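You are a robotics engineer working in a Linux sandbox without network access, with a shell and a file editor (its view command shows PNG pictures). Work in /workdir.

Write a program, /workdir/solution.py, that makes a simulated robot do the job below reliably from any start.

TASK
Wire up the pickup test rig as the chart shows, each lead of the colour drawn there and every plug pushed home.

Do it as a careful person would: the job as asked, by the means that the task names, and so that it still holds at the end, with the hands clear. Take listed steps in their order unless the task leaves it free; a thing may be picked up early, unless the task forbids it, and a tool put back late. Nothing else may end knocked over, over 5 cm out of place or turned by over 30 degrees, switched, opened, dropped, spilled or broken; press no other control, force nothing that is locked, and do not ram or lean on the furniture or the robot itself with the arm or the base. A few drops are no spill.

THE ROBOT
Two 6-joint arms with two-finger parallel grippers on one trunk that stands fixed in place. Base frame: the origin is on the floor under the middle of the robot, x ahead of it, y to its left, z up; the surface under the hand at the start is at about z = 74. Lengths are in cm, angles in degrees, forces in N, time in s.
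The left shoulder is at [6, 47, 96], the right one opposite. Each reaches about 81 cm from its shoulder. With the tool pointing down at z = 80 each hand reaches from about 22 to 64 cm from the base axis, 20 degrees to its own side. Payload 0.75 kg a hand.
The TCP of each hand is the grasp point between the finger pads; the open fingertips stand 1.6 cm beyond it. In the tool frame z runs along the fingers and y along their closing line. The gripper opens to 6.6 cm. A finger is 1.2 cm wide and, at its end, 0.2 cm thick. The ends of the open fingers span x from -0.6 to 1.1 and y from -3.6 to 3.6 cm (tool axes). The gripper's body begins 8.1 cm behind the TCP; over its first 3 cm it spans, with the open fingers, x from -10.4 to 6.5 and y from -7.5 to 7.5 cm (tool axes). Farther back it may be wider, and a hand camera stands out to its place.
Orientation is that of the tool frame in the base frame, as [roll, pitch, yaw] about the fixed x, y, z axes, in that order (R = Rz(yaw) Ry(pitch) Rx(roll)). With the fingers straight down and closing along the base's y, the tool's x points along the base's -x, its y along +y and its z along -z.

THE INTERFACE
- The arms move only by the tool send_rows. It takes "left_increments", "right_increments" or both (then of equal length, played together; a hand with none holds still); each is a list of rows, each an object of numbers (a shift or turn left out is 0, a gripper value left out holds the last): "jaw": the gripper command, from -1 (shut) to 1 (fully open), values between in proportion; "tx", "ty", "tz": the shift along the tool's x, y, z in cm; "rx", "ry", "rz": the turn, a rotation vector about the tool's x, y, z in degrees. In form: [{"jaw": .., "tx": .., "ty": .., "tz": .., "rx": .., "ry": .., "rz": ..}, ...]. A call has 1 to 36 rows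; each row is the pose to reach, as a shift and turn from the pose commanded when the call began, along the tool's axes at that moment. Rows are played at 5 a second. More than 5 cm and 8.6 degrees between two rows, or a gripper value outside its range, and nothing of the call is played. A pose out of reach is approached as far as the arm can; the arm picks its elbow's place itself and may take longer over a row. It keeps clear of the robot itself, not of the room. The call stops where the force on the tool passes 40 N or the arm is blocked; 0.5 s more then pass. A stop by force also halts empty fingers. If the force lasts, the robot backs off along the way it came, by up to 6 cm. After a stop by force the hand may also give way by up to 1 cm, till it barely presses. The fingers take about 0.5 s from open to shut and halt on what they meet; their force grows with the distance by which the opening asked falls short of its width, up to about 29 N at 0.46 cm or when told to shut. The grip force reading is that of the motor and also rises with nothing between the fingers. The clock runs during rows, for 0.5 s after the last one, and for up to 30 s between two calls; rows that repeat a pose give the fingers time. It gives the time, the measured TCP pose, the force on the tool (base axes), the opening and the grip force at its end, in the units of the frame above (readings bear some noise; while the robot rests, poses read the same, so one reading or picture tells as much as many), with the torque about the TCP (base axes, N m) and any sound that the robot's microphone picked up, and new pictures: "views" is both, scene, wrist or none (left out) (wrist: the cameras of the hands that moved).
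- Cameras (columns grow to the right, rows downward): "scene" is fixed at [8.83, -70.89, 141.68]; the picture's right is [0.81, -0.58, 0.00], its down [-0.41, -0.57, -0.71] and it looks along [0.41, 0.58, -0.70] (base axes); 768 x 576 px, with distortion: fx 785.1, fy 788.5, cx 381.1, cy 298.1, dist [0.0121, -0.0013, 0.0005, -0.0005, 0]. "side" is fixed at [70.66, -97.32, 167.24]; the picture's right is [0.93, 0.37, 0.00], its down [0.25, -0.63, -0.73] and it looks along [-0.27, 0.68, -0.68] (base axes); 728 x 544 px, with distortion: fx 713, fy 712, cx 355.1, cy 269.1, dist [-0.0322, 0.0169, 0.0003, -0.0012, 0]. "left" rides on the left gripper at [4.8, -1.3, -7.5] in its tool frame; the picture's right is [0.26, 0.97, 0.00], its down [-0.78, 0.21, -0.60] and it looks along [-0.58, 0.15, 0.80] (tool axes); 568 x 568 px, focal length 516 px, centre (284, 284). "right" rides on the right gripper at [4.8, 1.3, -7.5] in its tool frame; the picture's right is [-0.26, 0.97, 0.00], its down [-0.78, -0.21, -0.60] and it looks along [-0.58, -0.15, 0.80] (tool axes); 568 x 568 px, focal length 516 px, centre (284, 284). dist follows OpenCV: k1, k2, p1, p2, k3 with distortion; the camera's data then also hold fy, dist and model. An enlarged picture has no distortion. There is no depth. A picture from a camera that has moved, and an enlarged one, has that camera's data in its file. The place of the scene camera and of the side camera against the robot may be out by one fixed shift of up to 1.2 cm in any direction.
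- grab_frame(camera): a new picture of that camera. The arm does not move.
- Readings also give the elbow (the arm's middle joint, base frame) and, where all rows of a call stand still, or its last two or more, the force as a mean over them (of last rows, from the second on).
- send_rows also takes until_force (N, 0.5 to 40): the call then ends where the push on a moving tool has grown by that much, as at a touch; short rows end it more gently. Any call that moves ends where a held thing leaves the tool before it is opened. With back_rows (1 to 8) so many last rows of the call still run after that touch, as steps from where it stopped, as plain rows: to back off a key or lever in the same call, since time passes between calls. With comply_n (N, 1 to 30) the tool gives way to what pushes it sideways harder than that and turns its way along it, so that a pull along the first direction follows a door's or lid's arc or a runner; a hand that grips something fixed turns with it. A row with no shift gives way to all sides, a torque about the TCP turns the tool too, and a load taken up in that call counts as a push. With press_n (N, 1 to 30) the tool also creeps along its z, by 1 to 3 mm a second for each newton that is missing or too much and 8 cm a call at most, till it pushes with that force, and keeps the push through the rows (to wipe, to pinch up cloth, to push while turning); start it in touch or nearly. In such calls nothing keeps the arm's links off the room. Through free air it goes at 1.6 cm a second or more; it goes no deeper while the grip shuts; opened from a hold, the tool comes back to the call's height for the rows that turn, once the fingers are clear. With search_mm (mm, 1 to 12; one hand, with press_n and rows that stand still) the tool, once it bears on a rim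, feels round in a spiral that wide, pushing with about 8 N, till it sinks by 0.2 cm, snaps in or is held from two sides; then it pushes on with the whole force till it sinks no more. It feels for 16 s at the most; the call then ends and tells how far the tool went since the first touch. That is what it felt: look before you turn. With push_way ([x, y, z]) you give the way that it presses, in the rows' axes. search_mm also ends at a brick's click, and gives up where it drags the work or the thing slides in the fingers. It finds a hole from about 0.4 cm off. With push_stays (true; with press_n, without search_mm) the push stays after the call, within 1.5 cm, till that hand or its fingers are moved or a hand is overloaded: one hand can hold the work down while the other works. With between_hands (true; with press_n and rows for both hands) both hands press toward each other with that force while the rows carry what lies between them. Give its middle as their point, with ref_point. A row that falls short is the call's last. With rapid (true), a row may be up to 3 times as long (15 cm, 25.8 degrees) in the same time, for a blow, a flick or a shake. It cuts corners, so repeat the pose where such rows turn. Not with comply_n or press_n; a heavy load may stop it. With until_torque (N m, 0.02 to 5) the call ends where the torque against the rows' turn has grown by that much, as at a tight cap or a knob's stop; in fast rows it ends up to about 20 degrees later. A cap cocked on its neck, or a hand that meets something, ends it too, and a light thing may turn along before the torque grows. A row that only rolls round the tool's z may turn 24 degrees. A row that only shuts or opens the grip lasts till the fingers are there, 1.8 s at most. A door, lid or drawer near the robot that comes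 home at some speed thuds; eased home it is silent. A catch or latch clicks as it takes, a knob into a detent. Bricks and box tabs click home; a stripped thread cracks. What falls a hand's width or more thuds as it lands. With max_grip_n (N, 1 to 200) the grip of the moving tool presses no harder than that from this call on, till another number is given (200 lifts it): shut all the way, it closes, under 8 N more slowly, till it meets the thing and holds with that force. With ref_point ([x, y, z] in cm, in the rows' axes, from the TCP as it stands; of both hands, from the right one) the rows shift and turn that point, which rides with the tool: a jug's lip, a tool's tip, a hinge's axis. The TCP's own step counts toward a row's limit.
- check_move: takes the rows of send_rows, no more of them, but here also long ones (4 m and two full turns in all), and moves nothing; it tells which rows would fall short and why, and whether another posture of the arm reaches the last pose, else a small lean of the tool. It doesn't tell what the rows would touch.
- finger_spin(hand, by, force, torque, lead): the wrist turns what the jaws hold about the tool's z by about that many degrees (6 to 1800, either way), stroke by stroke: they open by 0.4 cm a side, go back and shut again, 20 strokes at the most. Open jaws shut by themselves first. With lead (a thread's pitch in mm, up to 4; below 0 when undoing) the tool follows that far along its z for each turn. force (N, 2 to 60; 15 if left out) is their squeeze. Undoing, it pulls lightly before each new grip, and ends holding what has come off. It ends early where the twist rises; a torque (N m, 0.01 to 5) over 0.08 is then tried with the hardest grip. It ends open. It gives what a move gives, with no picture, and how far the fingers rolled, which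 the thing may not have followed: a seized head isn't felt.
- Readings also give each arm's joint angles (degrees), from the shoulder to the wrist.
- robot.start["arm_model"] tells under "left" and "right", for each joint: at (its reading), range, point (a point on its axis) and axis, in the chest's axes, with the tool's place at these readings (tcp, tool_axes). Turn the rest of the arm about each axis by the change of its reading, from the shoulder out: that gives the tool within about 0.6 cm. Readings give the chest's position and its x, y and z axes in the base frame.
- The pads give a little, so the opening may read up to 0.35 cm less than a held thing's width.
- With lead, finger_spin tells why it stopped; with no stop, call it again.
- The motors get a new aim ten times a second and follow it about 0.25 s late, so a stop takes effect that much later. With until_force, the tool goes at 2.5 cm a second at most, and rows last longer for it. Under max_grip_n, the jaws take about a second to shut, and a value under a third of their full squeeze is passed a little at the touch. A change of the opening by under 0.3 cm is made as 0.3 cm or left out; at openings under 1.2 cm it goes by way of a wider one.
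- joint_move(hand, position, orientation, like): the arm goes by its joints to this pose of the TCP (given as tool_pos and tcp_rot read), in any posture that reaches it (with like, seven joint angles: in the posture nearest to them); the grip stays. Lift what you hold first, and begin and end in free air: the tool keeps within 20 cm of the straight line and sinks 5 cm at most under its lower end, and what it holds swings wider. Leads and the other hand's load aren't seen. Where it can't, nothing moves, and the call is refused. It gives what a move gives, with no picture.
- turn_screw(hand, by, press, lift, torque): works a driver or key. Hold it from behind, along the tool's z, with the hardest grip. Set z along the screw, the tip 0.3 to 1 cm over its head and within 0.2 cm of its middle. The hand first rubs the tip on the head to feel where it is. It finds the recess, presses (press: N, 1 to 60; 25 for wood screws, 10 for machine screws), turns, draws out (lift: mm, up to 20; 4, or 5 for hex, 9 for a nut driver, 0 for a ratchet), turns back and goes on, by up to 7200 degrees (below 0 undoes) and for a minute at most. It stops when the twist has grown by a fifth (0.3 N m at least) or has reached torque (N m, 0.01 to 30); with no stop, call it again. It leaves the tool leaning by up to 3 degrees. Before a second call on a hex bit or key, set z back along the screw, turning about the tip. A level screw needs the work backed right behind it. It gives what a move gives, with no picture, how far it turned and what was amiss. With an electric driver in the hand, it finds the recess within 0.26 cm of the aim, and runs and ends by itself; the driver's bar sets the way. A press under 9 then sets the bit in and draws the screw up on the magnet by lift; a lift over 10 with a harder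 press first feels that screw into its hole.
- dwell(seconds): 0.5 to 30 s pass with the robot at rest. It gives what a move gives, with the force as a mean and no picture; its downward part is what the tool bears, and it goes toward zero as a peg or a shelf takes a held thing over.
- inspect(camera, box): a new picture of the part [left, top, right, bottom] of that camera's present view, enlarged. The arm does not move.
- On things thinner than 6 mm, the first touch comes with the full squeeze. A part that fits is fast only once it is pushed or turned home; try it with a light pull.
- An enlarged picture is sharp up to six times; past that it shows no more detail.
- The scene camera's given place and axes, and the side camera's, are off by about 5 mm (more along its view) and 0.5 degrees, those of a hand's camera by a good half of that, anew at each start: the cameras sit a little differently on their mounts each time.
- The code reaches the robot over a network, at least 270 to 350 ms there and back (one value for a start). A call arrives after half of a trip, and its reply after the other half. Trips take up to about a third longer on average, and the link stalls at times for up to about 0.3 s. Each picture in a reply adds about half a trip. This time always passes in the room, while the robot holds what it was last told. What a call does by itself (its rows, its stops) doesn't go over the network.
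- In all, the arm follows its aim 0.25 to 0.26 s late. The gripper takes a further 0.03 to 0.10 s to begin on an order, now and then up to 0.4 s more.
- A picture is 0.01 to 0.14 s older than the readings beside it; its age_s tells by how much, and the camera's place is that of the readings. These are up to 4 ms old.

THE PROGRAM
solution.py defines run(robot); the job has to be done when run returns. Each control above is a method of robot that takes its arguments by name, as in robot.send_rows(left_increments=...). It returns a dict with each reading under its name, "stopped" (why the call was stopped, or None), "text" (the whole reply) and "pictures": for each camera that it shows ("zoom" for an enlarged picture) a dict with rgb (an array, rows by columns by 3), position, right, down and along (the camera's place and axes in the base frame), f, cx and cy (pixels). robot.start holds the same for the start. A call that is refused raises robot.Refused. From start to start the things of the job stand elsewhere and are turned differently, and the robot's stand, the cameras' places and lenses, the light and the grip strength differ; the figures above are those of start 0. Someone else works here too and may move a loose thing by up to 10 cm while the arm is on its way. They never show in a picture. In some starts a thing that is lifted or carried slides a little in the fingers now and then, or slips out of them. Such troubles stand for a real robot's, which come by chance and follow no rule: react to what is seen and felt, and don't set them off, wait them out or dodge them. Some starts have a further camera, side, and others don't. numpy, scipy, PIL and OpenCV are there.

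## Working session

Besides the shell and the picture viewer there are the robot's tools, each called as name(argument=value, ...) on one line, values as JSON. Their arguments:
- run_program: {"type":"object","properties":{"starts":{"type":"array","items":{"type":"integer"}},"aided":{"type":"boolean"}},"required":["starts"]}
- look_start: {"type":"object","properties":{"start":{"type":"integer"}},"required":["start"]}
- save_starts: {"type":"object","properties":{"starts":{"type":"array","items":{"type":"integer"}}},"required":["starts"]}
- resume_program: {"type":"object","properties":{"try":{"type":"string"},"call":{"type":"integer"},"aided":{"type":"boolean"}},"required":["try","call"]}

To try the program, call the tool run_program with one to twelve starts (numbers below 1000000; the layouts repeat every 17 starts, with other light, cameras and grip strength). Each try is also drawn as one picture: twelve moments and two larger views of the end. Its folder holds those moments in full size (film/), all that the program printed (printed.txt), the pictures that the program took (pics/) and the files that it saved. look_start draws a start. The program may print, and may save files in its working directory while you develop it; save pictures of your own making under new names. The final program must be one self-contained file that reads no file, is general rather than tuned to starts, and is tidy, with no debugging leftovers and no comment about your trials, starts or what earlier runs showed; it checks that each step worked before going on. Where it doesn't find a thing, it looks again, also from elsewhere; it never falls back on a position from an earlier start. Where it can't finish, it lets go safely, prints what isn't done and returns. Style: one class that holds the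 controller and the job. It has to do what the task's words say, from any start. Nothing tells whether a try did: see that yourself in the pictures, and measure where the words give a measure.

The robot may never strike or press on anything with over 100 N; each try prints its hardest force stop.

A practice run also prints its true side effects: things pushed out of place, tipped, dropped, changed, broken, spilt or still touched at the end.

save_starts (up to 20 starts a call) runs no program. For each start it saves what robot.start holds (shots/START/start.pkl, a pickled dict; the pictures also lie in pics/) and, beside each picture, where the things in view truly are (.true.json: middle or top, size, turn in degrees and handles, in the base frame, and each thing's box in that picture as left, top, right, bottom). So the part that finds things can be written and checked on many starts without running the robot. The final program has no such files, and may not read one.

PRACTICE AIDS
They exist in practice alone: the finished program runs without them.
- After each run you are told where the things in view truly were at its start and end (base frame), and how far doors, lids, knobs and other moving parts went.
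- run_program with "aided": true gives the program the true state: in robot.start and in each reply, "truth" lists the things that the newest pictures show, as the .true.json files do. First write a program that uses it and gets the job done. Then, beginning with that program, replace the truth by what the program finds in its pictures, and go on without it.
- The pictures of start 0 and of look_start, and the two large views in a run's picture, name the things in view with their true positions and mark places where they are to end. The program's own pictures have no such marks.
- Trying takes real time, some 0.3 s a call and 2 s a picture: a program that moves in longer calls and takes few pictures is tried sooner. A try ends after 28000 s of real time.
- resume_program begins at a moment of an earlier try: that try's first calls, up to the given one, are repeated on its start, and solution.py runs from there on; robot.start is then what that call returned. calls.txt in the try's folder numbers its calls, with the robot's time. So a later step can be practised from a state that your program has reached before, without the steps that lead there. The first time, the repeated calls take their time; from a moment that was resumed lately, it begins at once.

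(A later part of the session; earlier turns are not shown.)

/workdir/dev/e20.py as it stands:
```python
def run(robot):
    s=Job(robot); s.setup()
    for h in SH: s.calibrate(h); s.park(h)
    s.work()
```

```bash
cd /workdir; ls; ls src dev; wc -l src/*.py dev/core.py dev/job.py dev/lib0.py dev/ik.py dev/e20.py; cat src/a_base.py
```

```text
crop.py
dev
ins.py
log.sh
mont.py
pics
runs
sh.py
shots
solution.py
src
st.sh
start0
view
dev:
build.py
core.py
core_old.py
e.py
e1.py
e10.py
e11.py
e12.py
e13.py
e14.py
e15.py
e16.py
e17.py
e18.py
e19.py
e2.py
e20.py
e3.py
e4.py
e5.py
e6.py
e7.py
e8.py
e9.py
ik.py
job.py
job_old.py
kin.py
lib0.py
m1.py
m10.py
m11.py
m12.py
m13.py
m14.py
m15.py
m16.py
m17.py
m18.py
m2.py
m3.py
m4.py
m5.py
m6.py
m7.py
m8.py
m9.py
obs0.pkl
obs4.pkl
off.py
old
plug.py
plug_old.py
rigs.pkl
t1.py
t10.py
t11.py
t12.py
t13.py
t14.py
t2.py
t3.py
t4.py
t5.py
t6.py
t7.py
t8.py
t9.py
vis.py

src:
a_base.py
b_vision.py
t1.py
  192 src/a_base.py
  351 src/b_vision.py
   22 src/t1.py
  180 dev/core.py
  227 dev/job.py
   53 dev/lib0.py
   21 dev/ik.py
    4 dev/e20.py
 1050 total
"""Wires up the pickup test rig with two arms.

For each lead one hand picks up a plug, and the other pinches the cord near the second plug, so that this hangs
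ready. The first hand puts its plug in, takes the hanging one and puts that in too. The hand cameras find the things
and check the steps; a hole is found by sight and touch, and a plug is home when it has snapped in.
Lengths are in cm, angles in degrees, forces in N.
"""
from itertools import product
from types import SimpleNamespace

import cv2
import numpy as np
from scipy.ndimage import maximum_filter
from scipy.optimize import least_squares
from scipy.spatial.transform import Rotation

# The chart: colour, the two sockets, and the hand on whose side they lie. Far sockets come first.
CHART = [('yellow', 'middle pickup', 'selector middle', 'left'),
         ('blue', 'selector neck', 'neck pickup', 'left'),
         ('green', 'selector bridge', 'bridge pickup', 'right'),
         ('black', 'tone out', 'amp in', 'left'),
         ('black', 'tone in', 'volume out', 'right'),
         ('black', 'selector out', 'volume in', 'right'),
         ('red', 'battery', 'amp power', 'left')]
PIN = {'yellow': 1.4, 'blue': 1.4, 'green': 1.4, 'black': 1.4, 'red': 1.0}
BODY = 1.3  # half the length of a plug's body

# The rig, from its middle. A box is its x, y, half length, half width and top.
TABLE, TOP = 74.0, 78.2
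SOCKETS = {'neck pickup': (10.6, 11), 'middle pickup': (10.6, 0), 'bridge pickup': (10.6, -11),
           'selector neck': (0, 3.6), 'selector middle': (0, -1.2), 'selector bridge': (0, -6),
           'selector out': (0, -12), 'battery': (0, 12.5), 'amp power': (-10.8, 13.4), 'amp in': (-10.8, 8.6),
           'tone out': (-10.8, 2.4), 'tone in': (-10.8, -2.4), 'volume out': (-10.8, -8.6), 'volume in': (-10.8, -13.4)}
BOXES = [(0, 0, 16.5, 17.5, 75.2), (0, -4.4, 3.5, 10.9, TOP), (0, 12.5, 3.5, 3.1, TOP)] + [
    (x, y, length, width, top) for y in (-11, 0, 11)
    for x, length, width, top in ((-10.5, 3.6, 4.7, TOP), (10.8, 3.7, 4.7, TOP), (13.5, .9, 3.6, TOP + 1))]

# The arms. Joint vectors leave out the third reading, which never moves.
SIDE = {'left': 1, 'right': -1}
OTHER = {'left': 'right', 'right': 'left'}
SHOULDER = {'left': np.array([6, 47, 96.]), 'right': np.array([6, -47, 96.])}
SENSE = {'left': np.array([-1, 1, 1, -1, 1, -1]), 'right': np.ones(6)}
UPPER_ARM, FOREARM, HAND_LENGTH = np.array([5.955, 0, 30]), 30.0, 19.975
LOWEST, HIGHEST = np.array([-171, -100, 6, -171, -101, -171]), np.array([171, 66, 174, 171, 122, 171])
NEUTRAL = np.array([0, 0, 0, 0, 60, 0])
STIFFNESS = np.array([1.8, 5.3, 4.6, 1, 1, .5])  # N m for each degree between command and joint
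FRICTION = np.array([.1, .68, .42, .2, .22, .25])  # degrees that a moving joint trails its command
SAG = np.array([0, -.14, -.11, -.8, -.3, 0])  # degrees of command for each N m of weight
DOWNWARD = np.array([1, 1, -1, 0, 0, 0])  # the way that the big joints slide in a stroke

# Places in the tool frame. A plug is held at TILT to the fingers, its pin on the camera's side.
TILT = 50
GRASP, TABLE_GRASP = np.array([.05, 0, 1]), np.array([.15, 0, 1.25])
PINCH, CORNER = np.array([.2, 0, 0]), np.array([.75, 0, 1.55])
FINGER = ((1.65, -.3, .88, .3), (-1.5, -1, 1.55, 1.3), (-5, -1.6, 2.4, 3.5))  # z, span of x, thickness
HAND = np.array([p for x0, x1, y, z0, z1 in ((-3, 3, 7.6, -11.1, -8.1), (-10.4, 6.5, 2.3, -12, -8.1),
                                             (-1.5, 2, 4.2, -8.1, -4.5), (-3.5, 3.5, 3.5, -20, -12))
                 for p in product(np.linspace(x0, x1, 8), np.linspace(-y, y, 7), (z0, z1))])
UP, ACROSS, LEVEL = np.array([0, 0, 1.]), np.array([0, 1., 0]), np.array([1, 1, 0.])


# ---------------------------------------------------------------- geometry

def length(v):
    return np.linalg.norm(v, axis=-1)


def unit(v):
    return np.asarray(v, float) / length(v)[..., None]


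def turn(degrees):
    """The rotation matrix of a rotation vector."""
    return cv2.Rodrigues(np.radians(np.asarray(degrees, float)))[0]


def pose(R=np.eye(3), p=(0, 0, 0)):
    T = np.eye(4)
    T[:3, :3], T[:3, 3] = R, p
    return T


def inverse(T):
    return pose(T[:3, :3].T, -T[:3, :3].T @ T[:3, 3])


def moved(T, points):
    return np.asarray(points) @ T[:3, :3].T + T[:3, 3]


def twist(A, B):
    """The shift and the turn that lead from pose A to pose B."""
    return np.r_[B[:3, 3] - A[:3, 3], Rotation.from_matrix(B[:3, :3] @ A[:3, :3].T).as_rotvec(degrees=True)]


def heading(azimuth):
    return turn(UP * azimuth)[:, 0]


def azimuth_of(d):
    return np.degrees(np.arctan2(d[1], d[0]))


def tilt_of(axis):
    return np.degrees(np.arctan2(axis[0], axis[2]))


def lean(azimuth, tilt):
    """The tool points toward the azimuth, by tilt from straight down; above 0 the camera is underneath."""
    return turn(UP * azimuth) @ turn(ACROSS * -tilt) @ np.diag([-1., 1, -1])


def grasp_frame(axis, closing, tilt=TILT):
    """The tool's orientation that has a thing's axis at this tilt to the fingers and closes across it."""
    closing = unit(closing - axis * (closing @ axis))
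    return np.c_[np.cross(closing, axis), closing, axis] @ turn(ACROSS * -tilt)


def square_to(axis):
    """Two directions at right angles to each other and to the axis."""
    return np.linalg.svd(axis[None])[2][1:]


def grid(centre, half, step):
    spans = [c + np.arange(-(h // step), h // step + 1) * step for c, h in zip(centre, half)]
    return np.stack(np.meshgrid(*spans), -1).reshape(-1, 3)


def between(points, at, places):
    """Linear interpolation between the rows of points, which stand at these places."""
    return np.array([np.interp(at, places, column) for column in np.transpose(points)]).T


def finger_points(width):
    """Points on the surface of both fingers at this opening."""
    slices = between(FINGER, np.linspace(0, 2, 7), range(3))
    return np.array([(x, side * (width / 2 + y), z) for side in (-1, 1) for z, x0, x1, thick in slices
                     for x in (x0, x1) for y in (-.04, thick)])


# ---------------------------------------------------------------- the arm's model

def links(hand, q):
    """The joints' axes, a point on each, and the tool's pose."""
    frames = [np.eye(3)]
    for angle, axis in zip(q * SENSE[hand], (UP, ACROSS, ACROSS, UP, ACROSS, UP)):
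        frames.append(frames[-1] @ turn(axis * angle))
    axes = np.array([R[:, k] for R, k in zip(frames, (2, 1, 1, 2, 1, 2))]) * SENSE[hand][:, None]
    elbow = SHOULDER[hand] + frames[2] @ UPPER_ARM
    wrist = elbow + frames[3][:, 2] * FOREARM
    return axes, np.repeat([SHOULDER[hand], elbow, wrist], 2, 0), pose(frames[6], wrist + frames[6][:, 2] * HAND_LENGTH)


def forward(hand, q):
    return links(hand, q)[2]


def postures(hand, T):
    """Both postures of the wrist that give this pose, and how far the wrist is from the shoulder."""
    w = T[:3, 3] - HAND_LENGTH * T[:3, 2] - SHOULDER[hand]
    upper, crook = length(UPPER_ARM), np.arctan2(UPPER_ARM[0], UPPER_ARM[2])
    bend = np.arccos(np.clip((w @ w - upper ** 2 - FOREARM ** 2) / (2 * upper * FOREARM), -1, 1))
    rise = np.arctan2(length(w[:2]), w[2]) - np.arctan2(FOREARM * np.sin(bend), upper + FOREARM * np.cos(bend))
    arm = np.degrees([np.arctan2(w[1], w[0]), rise - crook, bend + crook])
    W = (turn(UP * arm[0]) @ turn(ACROSS * (arm[1] + arm[2]))).T @ T[:3, :3]
    wrist = np.degrees([np.arctan2(W[1, 2], W[0, 2]), np.arccos(np.clip(W[2, 2], -1, 1)),
                        np.arctan2(W[2, 1], -W[2, 0])])
    flipped = (wrist * [1, -1, 1] + [0, 180, 0]) % 360 - 180
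    return [np.r_[arm, end] * SENSE[hand] for end in (wrist, flipped)], length(w)


def jacobian(hand, q, point=(0, 0, 0)):
    """The shift of a point of the tool, and the tool's turn, for a degree of each joint."""
    axes, pivots, T = links(hand, q)
    return np.r_[np.radians(np.cross(axes, moved(T, point) - pivots)).T, axes.T]


def sag(hand, q):
    """What the command has to add to a posture for the arm's own weight."""
    axes, pivots, T = links(hand, q)
    shoulder, elbow, wrist = pivots[::2]
    masses = [(.8, shoulder + .7 * (elbow - shoulder), 1), (.35, elbow + .35 * (wrist - elbow), 2),
              (.42, elbow + .83 * (wrist - elbow), 3), (.75, moved(T, [-.7, 0, -.53 * HAND_LENGTH]), 5)]
    torque = sum((np.cross(place - pivots, -UP * 9.81 * kg) * axes).sum(1) * (np.arange(6) <= last)
                 for kg, place, last in masses)
    return SAG * torque / 100


def strain(hand, q, point, force):
    """What the command has to add to a posture for this point of the tool to push with this force."""
    return np.degrees(jacobian(hand, q, point)[:3].T @ force) / 100 / STIFFNESS
```

```bash
cd /workdir; cat src/b_vision.py
```

```text
# ---------------------------------------------------------------- pictures

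def make_view(picture):
    U, _, V = np.linalg.svd(np.array([picture['right'], picture['down'], picture['along']]).T)
    view = SimpleNamespace(rgb=picture['rgb'], T=pose(U @ V, picture['position']),
                           f=np.array([picture['f'], picture.get('fy', picture['f'])], float),
                           c=np.array([picture['cx'], picture['cy']], float) - .5)
    if 'dist' in picture:
        K = np.array([[view.f[0], 0, view.c[0]], [0, view.f[1], view.c[1]], [0, 0, 1]])
        view.rgb = cv2.undistort(view.rgb, K, np.array(picture['dist'], float))
    return view


def project(view, points, T=None):
    T = view.T if T is None else T
    d = (np.asarray(points, float) - T[:3, 3]) @ T[:3, :3]
    return d[..., :2] / np.maximum(d[..., 2:], 1e-3) * view.f + view.c


def ray(view, uv):
    return unit(np.concatenate([(uv - view.c) / view.f, np.ones(uv.shape[:-1] + (1,))], -1) @ view.T[:3, :3].T)


def hit(view, uv, z):
    """Where the rays through these pixels meet the height z."""
    d = ray(view, uv)
    return view.T[:3, 3] + d * (z - view.T[2, 3]) / d[..., 2:]


def scale(view, points):
    """Pixels for a cm at about the distance of these points."""
    return view.f[0] / np.median(length(points - view.T[:3, 3]))


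def sample(image, uv):
    """The image's values at a table of pixels; zero outside it."""
    parts = np.array_split(uv.astype(np.float32), len(uv) // 30000 + 1)
    return np.dstack([np.concatenate([cv2.remap(np.ascontiguousarray(image[..., k:k + 4]), p, None, cv2.INTER_LINEAR)
                                      for p in parts]) for k in range(0, image.shape[2], 4)])


def top_view(view, centre, half, z, res):
    """The picture laid out flat at height z, res pixels to a cm; where it is valid; and each pixel's place."""
    spans = [c - h + np.arange(int(2 * h * res) + 1) / res for c, h in zip(centre, half)]
    places = np.stack(np.meshgrid(*spans, [z], indexing='ij'), -1)[:, :, 0]
    uv = project(view, places).astype(np.float32)
    valid = ((uv > 0) & (uv < np.array(view.rgb.shape[1::-1]) - 1)).all(-1)
    flat = cv2.remap(view.rgb, uv, None, cv2.INTER_LINEAR, borderMode=cv2.BORDER_REPLICATE)
    return flat.astype(np.float32), valid, places


def ring_mean(image, inner, outer, res):
    n = int(outer * res + 1)
    r = np.hypot(*np.mgrid[-n:n + 1, -n:n + 1])
    kernel = np.clip(outer * res - r + .5, 0, 1) * (np.clip(r - inner * res + .5, 0, 1) if inner else 1)
    return cv2.filter2D(image.astype(np.float32), -1, kernel / kernel.sum())


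def rough_rig(view):
    """The rig's middle, from the green, purple and orange boxes in its front row."""
    flat, valid, places = top_view(view, (45, 0), (35, 35), TOP, 4)
    r, g, b = np.moveaxis(cv2.GaussianBlur(flat, (0, 0), 1) + 4, 2, 0)
    boxes = {11: (g > 1.2 * r) & (g > 1.1 * b), 0: (b > 1.35 * g) & (r > 1.08 * g), -11: (r > 1.45 * g) & (g > 1.7 * b)}
    score = sum(np.roll(cv2.blur((mask & valid).astype(np.float32), (33, 25)), -4 * y, 1) for y, mask in boxes.items())
    return places.reshape(-1, 3)[cv2.GaussianBlur(score, (0, 0), 3).argmax(), :2] + [10.8, 0]


def empty_sockets(view, rig, res=16):
    """Dark holes in bright rings on top of the rig: column, row and clearness of each."""
    flat, valid, places = top_view(view, rig, (19, 22), TOP, res)
    grey = flat.min(2)
    ring, hole = ring_mean(grey, .38, .6, res), ring_mean(grey, 0, .2, res)
    uneven = np.sqrt(np.maximum(ring_mean(grey * grey, .38, .6, res) - ring * ring, 0))
    tint = ring_mean(flat.max(2) - grey, .38, .6, res)
    score = (ring - hole) / (uneven + .06 * ring + .15 * tint + 2) * (ring_mean(valid, .38, .6, res) > .99)
    r, found = int(.42 * res), []
    disc = np.hypot(*np.mgrid[-r:r + 1, -r:r + 1]) <= r
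    for i, j in np.argwhere(((score == maximum_filter(score, res)) & (score > 1.6))[r:-r, r:-r]) + r:
        patch, depth = np.s_[i - r:i + r + 1, j - r:j + r + 1], ring[i, j] - hole[i, j]
        weight = np.clip(ring[i, j] - .25 * depth - grey[patch], 0, .5 * depth) * disc
        found.append([*project(view, np.tensordot(weight, places[patch]) / weight.sum()), score[i, j]])
    return np.reshape(found, (-1, 3))


def match_sockets(view, sockets, spots, most_turn, slack=1.0):
    """Pairs sockets with spots by turning the camera; gives the indices of both."""
    distance = length(sockets - view.T[:3, 3])
    wanted, seen = unit(sockets - view.T[:3, 3]), ray(view, spots[:, :2])
    pairs = np.argwhere(wanted @ seen.T > np.cos(np.radians(most_turn)))
    best, match = 0, np.zeros((2, 0), int)
    for k, (i, j) in enumerate(pairs):
        for m, n in pairs[:k]:
            if i == m or j == n or abs(length(wanted[i] - wanted[m]) / length(seen[j] - seen[n]) - 1) > .1:
                continue
            U, _, V = np.linalg.svd(wanted[[i, m]].T @ seen[[j, n]])
            R = U @ np.diag([1, 1, np.linalg.det(U @ V)]) @ V
            angle = np.degrees(np.arccos(np.clip((np.trace(R) - 1) / 2, -1, 1)))
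            miss = length(wanted[:, None] - seen @ R.T) * distance[:, None]
            good = np.nonzero(miss.min(1) < slack)[0]
            nearest = miss.argmin(1)[good]
            score = (1 - .4 * miss[good, nearest] / slack) @ np.minimum(spots[nearest, 2], 4) - .1 * angle
            if angle < most_turn and score > best:
                best, match = score, (good, nearest)
    return match


def hole_pixel(view, socket, spread, res=40):
    """The hole that is seen within about spread of the socket, at close range, and its contrast."""
    flat, valid, places = top_view(view, socket, (2, 2), socket[2], res)
    grey = cv2.GaussianBlur(np.log(flat.min(2) + 4), (0, 0), 2.5)
    ring = [np.roll(grey, np.round(19 * heading(a)[:2]).astype(int), (0, 1)) for a in range(0, 360, 30)]
    off = length(project(view, places) - project(view, socket)) / scale(view, socket)
    rough = (np.sort(ring, 0)[2:8].mean(0) - ring_mean(grey, 0, .19, res)) * valid * np.exp(-.5 * (off / spread) ** 2)
    near = length(places - places.reshape(-1, 3)[rough.argmax()]) < .25
    fine = (ring_mean(grey, .36, .56, res) - ring_mean(grey, 0, .2, res)) * valid * near
    return project(view, places.reshape(-1, 3)[fine.argmax()]), fine.max()


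def log_colour(view, blur):
    return np.log(cv2.GaussianBlur(view.rgb.astype(np.float32), (0, 0), blur) + 4)


def wood_colour(views):
    """The table's log colour, against which a camera's colours are judged."""
    L = np.log(np.reshape([view.rgb for view in views], (-1, 3)) + 4.)
    red, blue = L[:, 0] - L[:, 1], L[:, 2] - L[:, 1]
    wood = (red > .02) & (red < .35) & (blue < -.12) & (blue > -.75) & (L[:, 1] > np.log(85))
    return np.median(L[wood], 0) if wood.sum() > 50 else np.log([175., 150, 105])


def ramp(x, start, end):
    return np.clip((x - start) / (end - start), 0, 1)


def paint(L, colour):
    """How much log colours, less that of the wood, look like a lead's colour, from 0 to 1."""
    light, red, blue = L[..., 1], L[..., 0] - L[..., 1], L[..., 2] - L[..., 1]
    if colour == 'red':
        return ramp(red, .25, .6) * ramp(blue, -.45, -.18)
    if colour == 'yellow':
        return ramp(blue, -.2, -.5) * ramp(abs(red), .36, .24)
    if colour == 'green':
        return ramp(red, -.3, -.6) * ramp(blue, .55, .3)
    if colour == 'blue':
        return ramp(blue, .47, .66) * ramp(red, -.24, -.42)
    neutral = ramp(abs(red + .15), .4, .25) * ramp(blue, .85, .65)
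    return ramp(light, -.2, -.5) * neutral * np.maximum(ramp(blue, .12, .25), ramp(light, -1, -1.4))


def layers(view, colour, blur, gloss=0, past_fingers=True):
    """For each pixel: three log colours, its paint with highlights up to gloss wide filled in, and whether it
    shows the room rather than a finger."""
    L = log_colour(view, blur) - view.wood
    shown = np.ones(L.shape[:2], np.uint8)
    if past_fingers:
        for finger in np.split(moved(view.tool, finger_points(view.width)), 2):
            cv2.fillConvexPoly(shown, cv2.convexHull(project(view, finger).astype(np.int32)), 0)
    painted = cv2.morphologyEx((paint(L, colour) * shown).astype(np.float32), cv2.MORPH_CLOSE,
                               cv2.getStructuringElement(cv2.MORPH_ELLIPSE, (int(gloss) | 1,) * 2))
    return np.dstack([L, painted, shown]).astype(np.float32)


def fingertip_shift(views):
    """Where the open fingertips are seen, from where the camera's place would put them (tool axes)."""
    view, image = views[0], np.median([log_colour(view, .8) for view in views], 0)
    T, points, outward = inverse(view.tool) @ view.T, [], []
    for side in (-1, 1):
        corners = np.array([(-.2, 0, 1.6), (.8, 0, 1.6), (.8, .12, 1.6), (1, .85, .6)]) + ACROSS * view.width / 2
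        corners[:, 1] *= side
        uv = project(view, corners, T)
        for i in (0, 2):
            normal = unit((uv[i + 1] - uv[i])[::-1] * [1, -1])
            points += list(between(corners[i:i + 2], np.linspace(.08, .92, 8), (0, 1)))
            outward += [normal * np.sign(normal @ (uv[i] - uv.mean(0)))] * 8
    shift = np.zeros(3)
    for half, step, band in (((.7, .5, .9), .06, 4), ((.22,) * 3, .03, 1.3), ((.075,) * 3, .01, 1.3)):
        shifts = grid(shift, half, step)
        uv, out = project(view, shifts[:, None] + points, T), band * np.array(outward)
        edge = (sample(image, uv + out) - sample(image, uv - out)).mean(2).clip(0)
        shift = shifts[np.log((edge / (edge + .5)).reshape(len(shifts), 4, -1).mean(2) + .05).mean(1).argmax()]
    return shift


# ---------------------------------------------------------------- plugs and cords
# A plug's pose is the middle of its body and its axis, which points toward the pin.

INSIDE = np.array([*product((-1, -.35, .35, 1), (-.4, 0, .4)), (-1.6, 0), (-2, 0), (-2.5, 0)]).T
FLAT_AXES = np.array([heading(a) for a in range(0, 360, 15)])
ALL_AXES = np.array([lean(a, tilt)[:, 2] for tilt in range(10, 140, 20)
                     for a in np.linspace(0, 360, int(18 * np.sin(np.radians(tilt))), endpoint=False)])


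def outline(colour, close):
    """Points on a plug's outline, as columns: along, across, the radius of the rim that the point lies on,
    the way out (along, across), and the part of the outline that it belongs to."""
    pin, r, rows = PIN[colour], .275 if colour == 'red' else .175, []
    end = BODY + pin
    for s in (-1, 1):
        rows += [(BODY + pin * f, s * r, 0, 0, s, 4) for f in (.35, .55, .75)]
        if close:
            rows += [(a, s * .62, 0, 0, s, 0) for a in np.linspace(-1.1, 1.1, 6)]
            rows += [(BODY + .04, s * b, .6, 1, 0, 1) for b in (.06, .24, .34)]
            rows += [(-BODY, s * b, .64, -1, 0, 2) for b in (.44, .5)]
            rows += [(a, s * b, 0, 0, s, 3) for a, b in ((-1.6, .36), (-1.9, .325), (-2.2, .29))]
            rows += [(end, s * r * .2, r * .5, 1, 0, 5), (end - .08, s * r * .7, 0, .45, s * .9, 5)]
        else:
            rows += [(a, s * .63, 0, 0, s, s > 0) for a in np.linspace(-1.1, 1.1, 6)]
            rows += [(BODY, s * b, .66, 1, 0, 2) for b in (.36, .48)] + [(-BODY, s * .48, .66, -1, 0, 3)]
            rows += [(a, s * b, 0, 0, s, 3) for a, b in ((-1.7, .34), (-2.1, .29))]
            rows += [(end, s * r * .3, r * .6, 1, 0, 4)]
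    return np.array(rows).T


def plug_pixels(view, T, middles, axes, shape, band):
    """For plugs at these poses: the pixels just inside the outline, those just outside it, and some on the body."""
    along, across, rim, out_along, out_across, _ = shape
    eye = T[:3, 3] - middles
    side = unit(np.cross(axes, eye))
    frame = np.stack([axes, side, np.cross(side, axes)], 1)
    facing = np.sign((eye * axes).sum(1)[:, None] - along)
    bulge = -out_along * facing * np.sqrt(np.maximum(rim ** 2 - across ** 2, 0))

    def pixels(*place):
        return project(view, middles[:, None] + np.stack(np.broadcast_arrays(*place), -1) @ frame, T)

    return (pixels(along - band * out_along, across - band * out_across, bulge),
            pixels(along + band * out_along, across + band * out_across, bulge), pixels(*INSIDE, 0))


def likeness(views, images, colour, middles, axes, band):
    """How well plugs at these poses fit the pictures, from 0 to 1."""
    shape = outline(colour, False)
    parts = np.eye(5)[shape[5].astype(int)]
    fill = fill_count = edge = edge_count = 0
    for view, image in zip(views, images):
        inner, outer, body = (sample(image, uv) for uv in plug_pixels(view, view.T, middles, axes, shape, band))
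        fill, fill_count = fill + (body[..., 3] * body[..., 4]).sum(1), fill_count + body[..., 4].sum(1)
        shown, step = inner[..., 4] * outer[..., 4], length((inner - outer)[..., :3])
        edge, edge_count = edge + (shown * step / (step + .3)) @ parts, edge_count + shown @ parts
    return fill / (fill_count + 1) * np.exp(np.log((edge + .1) / (edge_count + .5)).mean(1))


def polish(score, middle, axis, moves, size, halvings):
    """Pattern search for the best pose; a move is a shift and a change of the axis."""
    steps = np.array(list(product((0, -1, 1), repeat=len(moves)))) @ moves
    for _ in range(40):
        middles, axes = middle + size * steps[:, :3], unit(axis + size * steps[:, 3:])
        scores = score(middles, axes)
        best = scores.argmax()
        middle, axis = middles[best], axes[best]
        if best == 0:
            size, halvings = size / 2, halvings - 1
            if not halvings:
                break
    return SimpleNamespace(middle=middle, axis=axis, score=scores[best])


def find_plugs(views, colour, points, axes, least, shifts=np.eye(3)):
    """The plugs of a colour near these points and axes, best first. A plug may leave its point by these shifts only;
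    one that can't rise lies flat."""
    scales = [scale(view, points) for view in views]
    images = [layers(view, colour, max(.05 * s, .7), .8 * s) for view, s in zip(views, scales)]
    looks = np.array([sample(cv2.GaussianBlur(image[..., 3:], (0, 0), .2 * s), project(view, points)[:, None])[:, 0]
                      for view, image, s in zip(views, images, scales)])
    shown = looks[..., 1] > .9
    points = points[((looks[..., 0] * shown).sum(0) > .6 * shown.sum(0)) & (shown.sum(0) > (len(shifts) == 3))]
    if not len(points):
        return []
    scores = np.array([likeness(views, images, colour, points, np.tile(axis, (len(points), 1)), .22) for axis in axes])
    best, found = scores.max(0), []
    for _ in range(8):
        k = best.argmax()
        if best[k] < .7 * least:
            break
        axis = axes[scores[:, k].argmax()]
        turns = square_to(axis) if np.any(shifts @ UP) else np.cross(UP, axis)[None]
        moves = np.block([[shifts, 0 * shifts], [0 * turns, .6 * turns]])
        plug = polish(lambda *poses: likeness(views, images, colour, *poses, .1), points[k], axis, moves, .12, 4)
        best[(length(points - plug.middle) < 1.1) | (length(points - points[k]) < .8)] = 0
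        if plug.score > least and all(length(plug.middle - other.middle) > .9 for other in found):
            found.append(plug)
    return sorted(found, key=lambda plug: -plug.score)


def held_plug(views, colour, guess):
    """The pose, in the tool frame, of the plug between the fingers. Only edges that stay put in all views count."""
    view, shape = views[0], outline(colour, True)
    T, askew = inverse(view.tool) @ view.T, np.cross(ACROSS, guess.axis)
    images = [layers(other, colour, 1.1, 35, False)[..., :4] for other in views]
    part = shape[5].astype(int)
    parts, band = np.eye(6)[part] / np.bincount(part), np.array([.08, .05, .14, .07, .04, .045])[part]
    along_pin = (BODY + PIN[colour] - np.arange(.07, .6, .075))[:, None]

    def score(middles, axes):
        inner, outer, body = plug_pixels(view, T, middles, axes, shape, band)
        pin = project(view, middles[:, None] + along_pin * axes[:, None], T)
        step = np.exp(np.mean([np.log(.03 + length((sample(i, inner) - sample(i, outer))[..., :3])) for i in images], 0))
        fill = np.mean([sample(i, body)[..., 3].mean(1) for i in images], 0)
        broken = np.mean([length(np.diff(sample(i, pin)[..., :3], axis=1)).max(1) for i in images], 0)
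        odd = .5 * np.minimum(broken, .6) + .02 * np.log1p((axes @ askew / .07) ** 2) + .02 * (axes[:, 1] / .03) ** 2
        return np.sqrt(fill) * np.exp(np.log((step / (step + .4)) @ parts).mean(1) - odd)

    middles = guess.middle + grid((0, 0, 0), (1.21, .21, 0), .06) @ [guess.axis, ACROSS, askew]
    axes = [turn(ACROSS * angle) @ guess.axis for angle in range(-30, 31, 3)]
    scores = np.array([score(middles, np.tile(axis, (len(middles), 1))) for axis in axes])
    fits = []
    for k in np.argsort(-scores.max(1))[:3]:
        shifts, turns = np.array([axes[k], ACROSS]), np.array([np.cross(ACROSS, axes[k]) * .8, ACROSS * .3])
        moves = np.block([[shifts, 0 * shifts], [0 * turns, turns]])
        fits.append(polish(score, middles[scores[k].argmax()], axes[k], moves, .03, 3))
    return max(fits, key=lambda fit: fit.score)


def cordness(view, image, points, ways):
    """How much a cord seems to run through these points along these ways, and whether the points are shown."""
    side = unit(np.cross(ways, points - view.T[:3, 3]))
    looks = sample(image, project(view, points[:, None] + side[:, None] * np.array([[-.36], [0], [.36]])))
    step = length(looks[:, ::2, :3] - looks[:, 1:2, :3]).min(1)
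    return looks[:, 1, 3] * step / (step + .3), looks[:, 1, 4]


def trace_cord(views, colour, plug, count):
    """Points on a plug's cord, half a cm apart, from 2 cm behind the plug's middle on; and how clear each is."""
    images = [layers(view, colour, .08 * scale(view, plug.middle)) for view in views]
    bends = np.array([(0, 0)] + [heading(a)[:2] * size for size, step in ((.13, 60), (.32, 30))
                                 for a in range(0, 360, step)])
    paths, clear, totals = (plug.middle - plug.axis * [[1.5], [2]])[None], np.ones((1, 2)), np.zeros(1)
    for _ in range(count - 1):
        ways = np.concatenate([unit(way + bends @ square_to(way)) for way in unit(paths[:, -1] - paths[:, -2])])
        parent = np.repeat(np.arange(len(paths)), len(bends))
        points = paths[parent, -1] + .5 * ways
        looks = np.array([cordness(view, image, points, ways) for view, image in zip(views, images)])
        gain = ((looks[:, 0] * looks[:, 1]).sum(0) + .05) / (looks[:, 1].sum(0) + .2)
        totals = totals[parent] + gain - np.tile(length(bends) ** 2, len(paths))
        order = np.argsort(-totals)
        keep = order[np.sort(np.unique(np.round(points[order] / .12), axis=0, return_index=True)[1])[:60]]
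        paths = np.concatenate([paths[parent[keep]], points[keep, None]], 1)
        clear, totals = np.c_[clear[parent[keep]], gain[keep]], totals[keep]
    return paths[0, 1:], clear[0, 1:]


def cord_in_fingers(view, colour):
    """How clearly a cord of this colour runs out of the shut fingers on the camera's side."""
    lines = np.array([[(x, y + slope * (x - .6), z + .35 * x) for x in np.linspace(1.6, 3.4, 10)]
                      for y, z, slope in product(np.arange(-.3, .31, .1), (-.5, .3, 1.1), np.arange(-.6, .61, .05))])
    lines = moved(view.tool, lines)
    ways = np.repeat(unit(lines[:, -1] - lines[:, 0]), 10, 0)
    clear, _ = cordness(view, layers(view, colour, 1.5, 0, False), lines.reshape(-1, 3), ways)
    return clear.reshape(-1, 10).mean(1).max()
```

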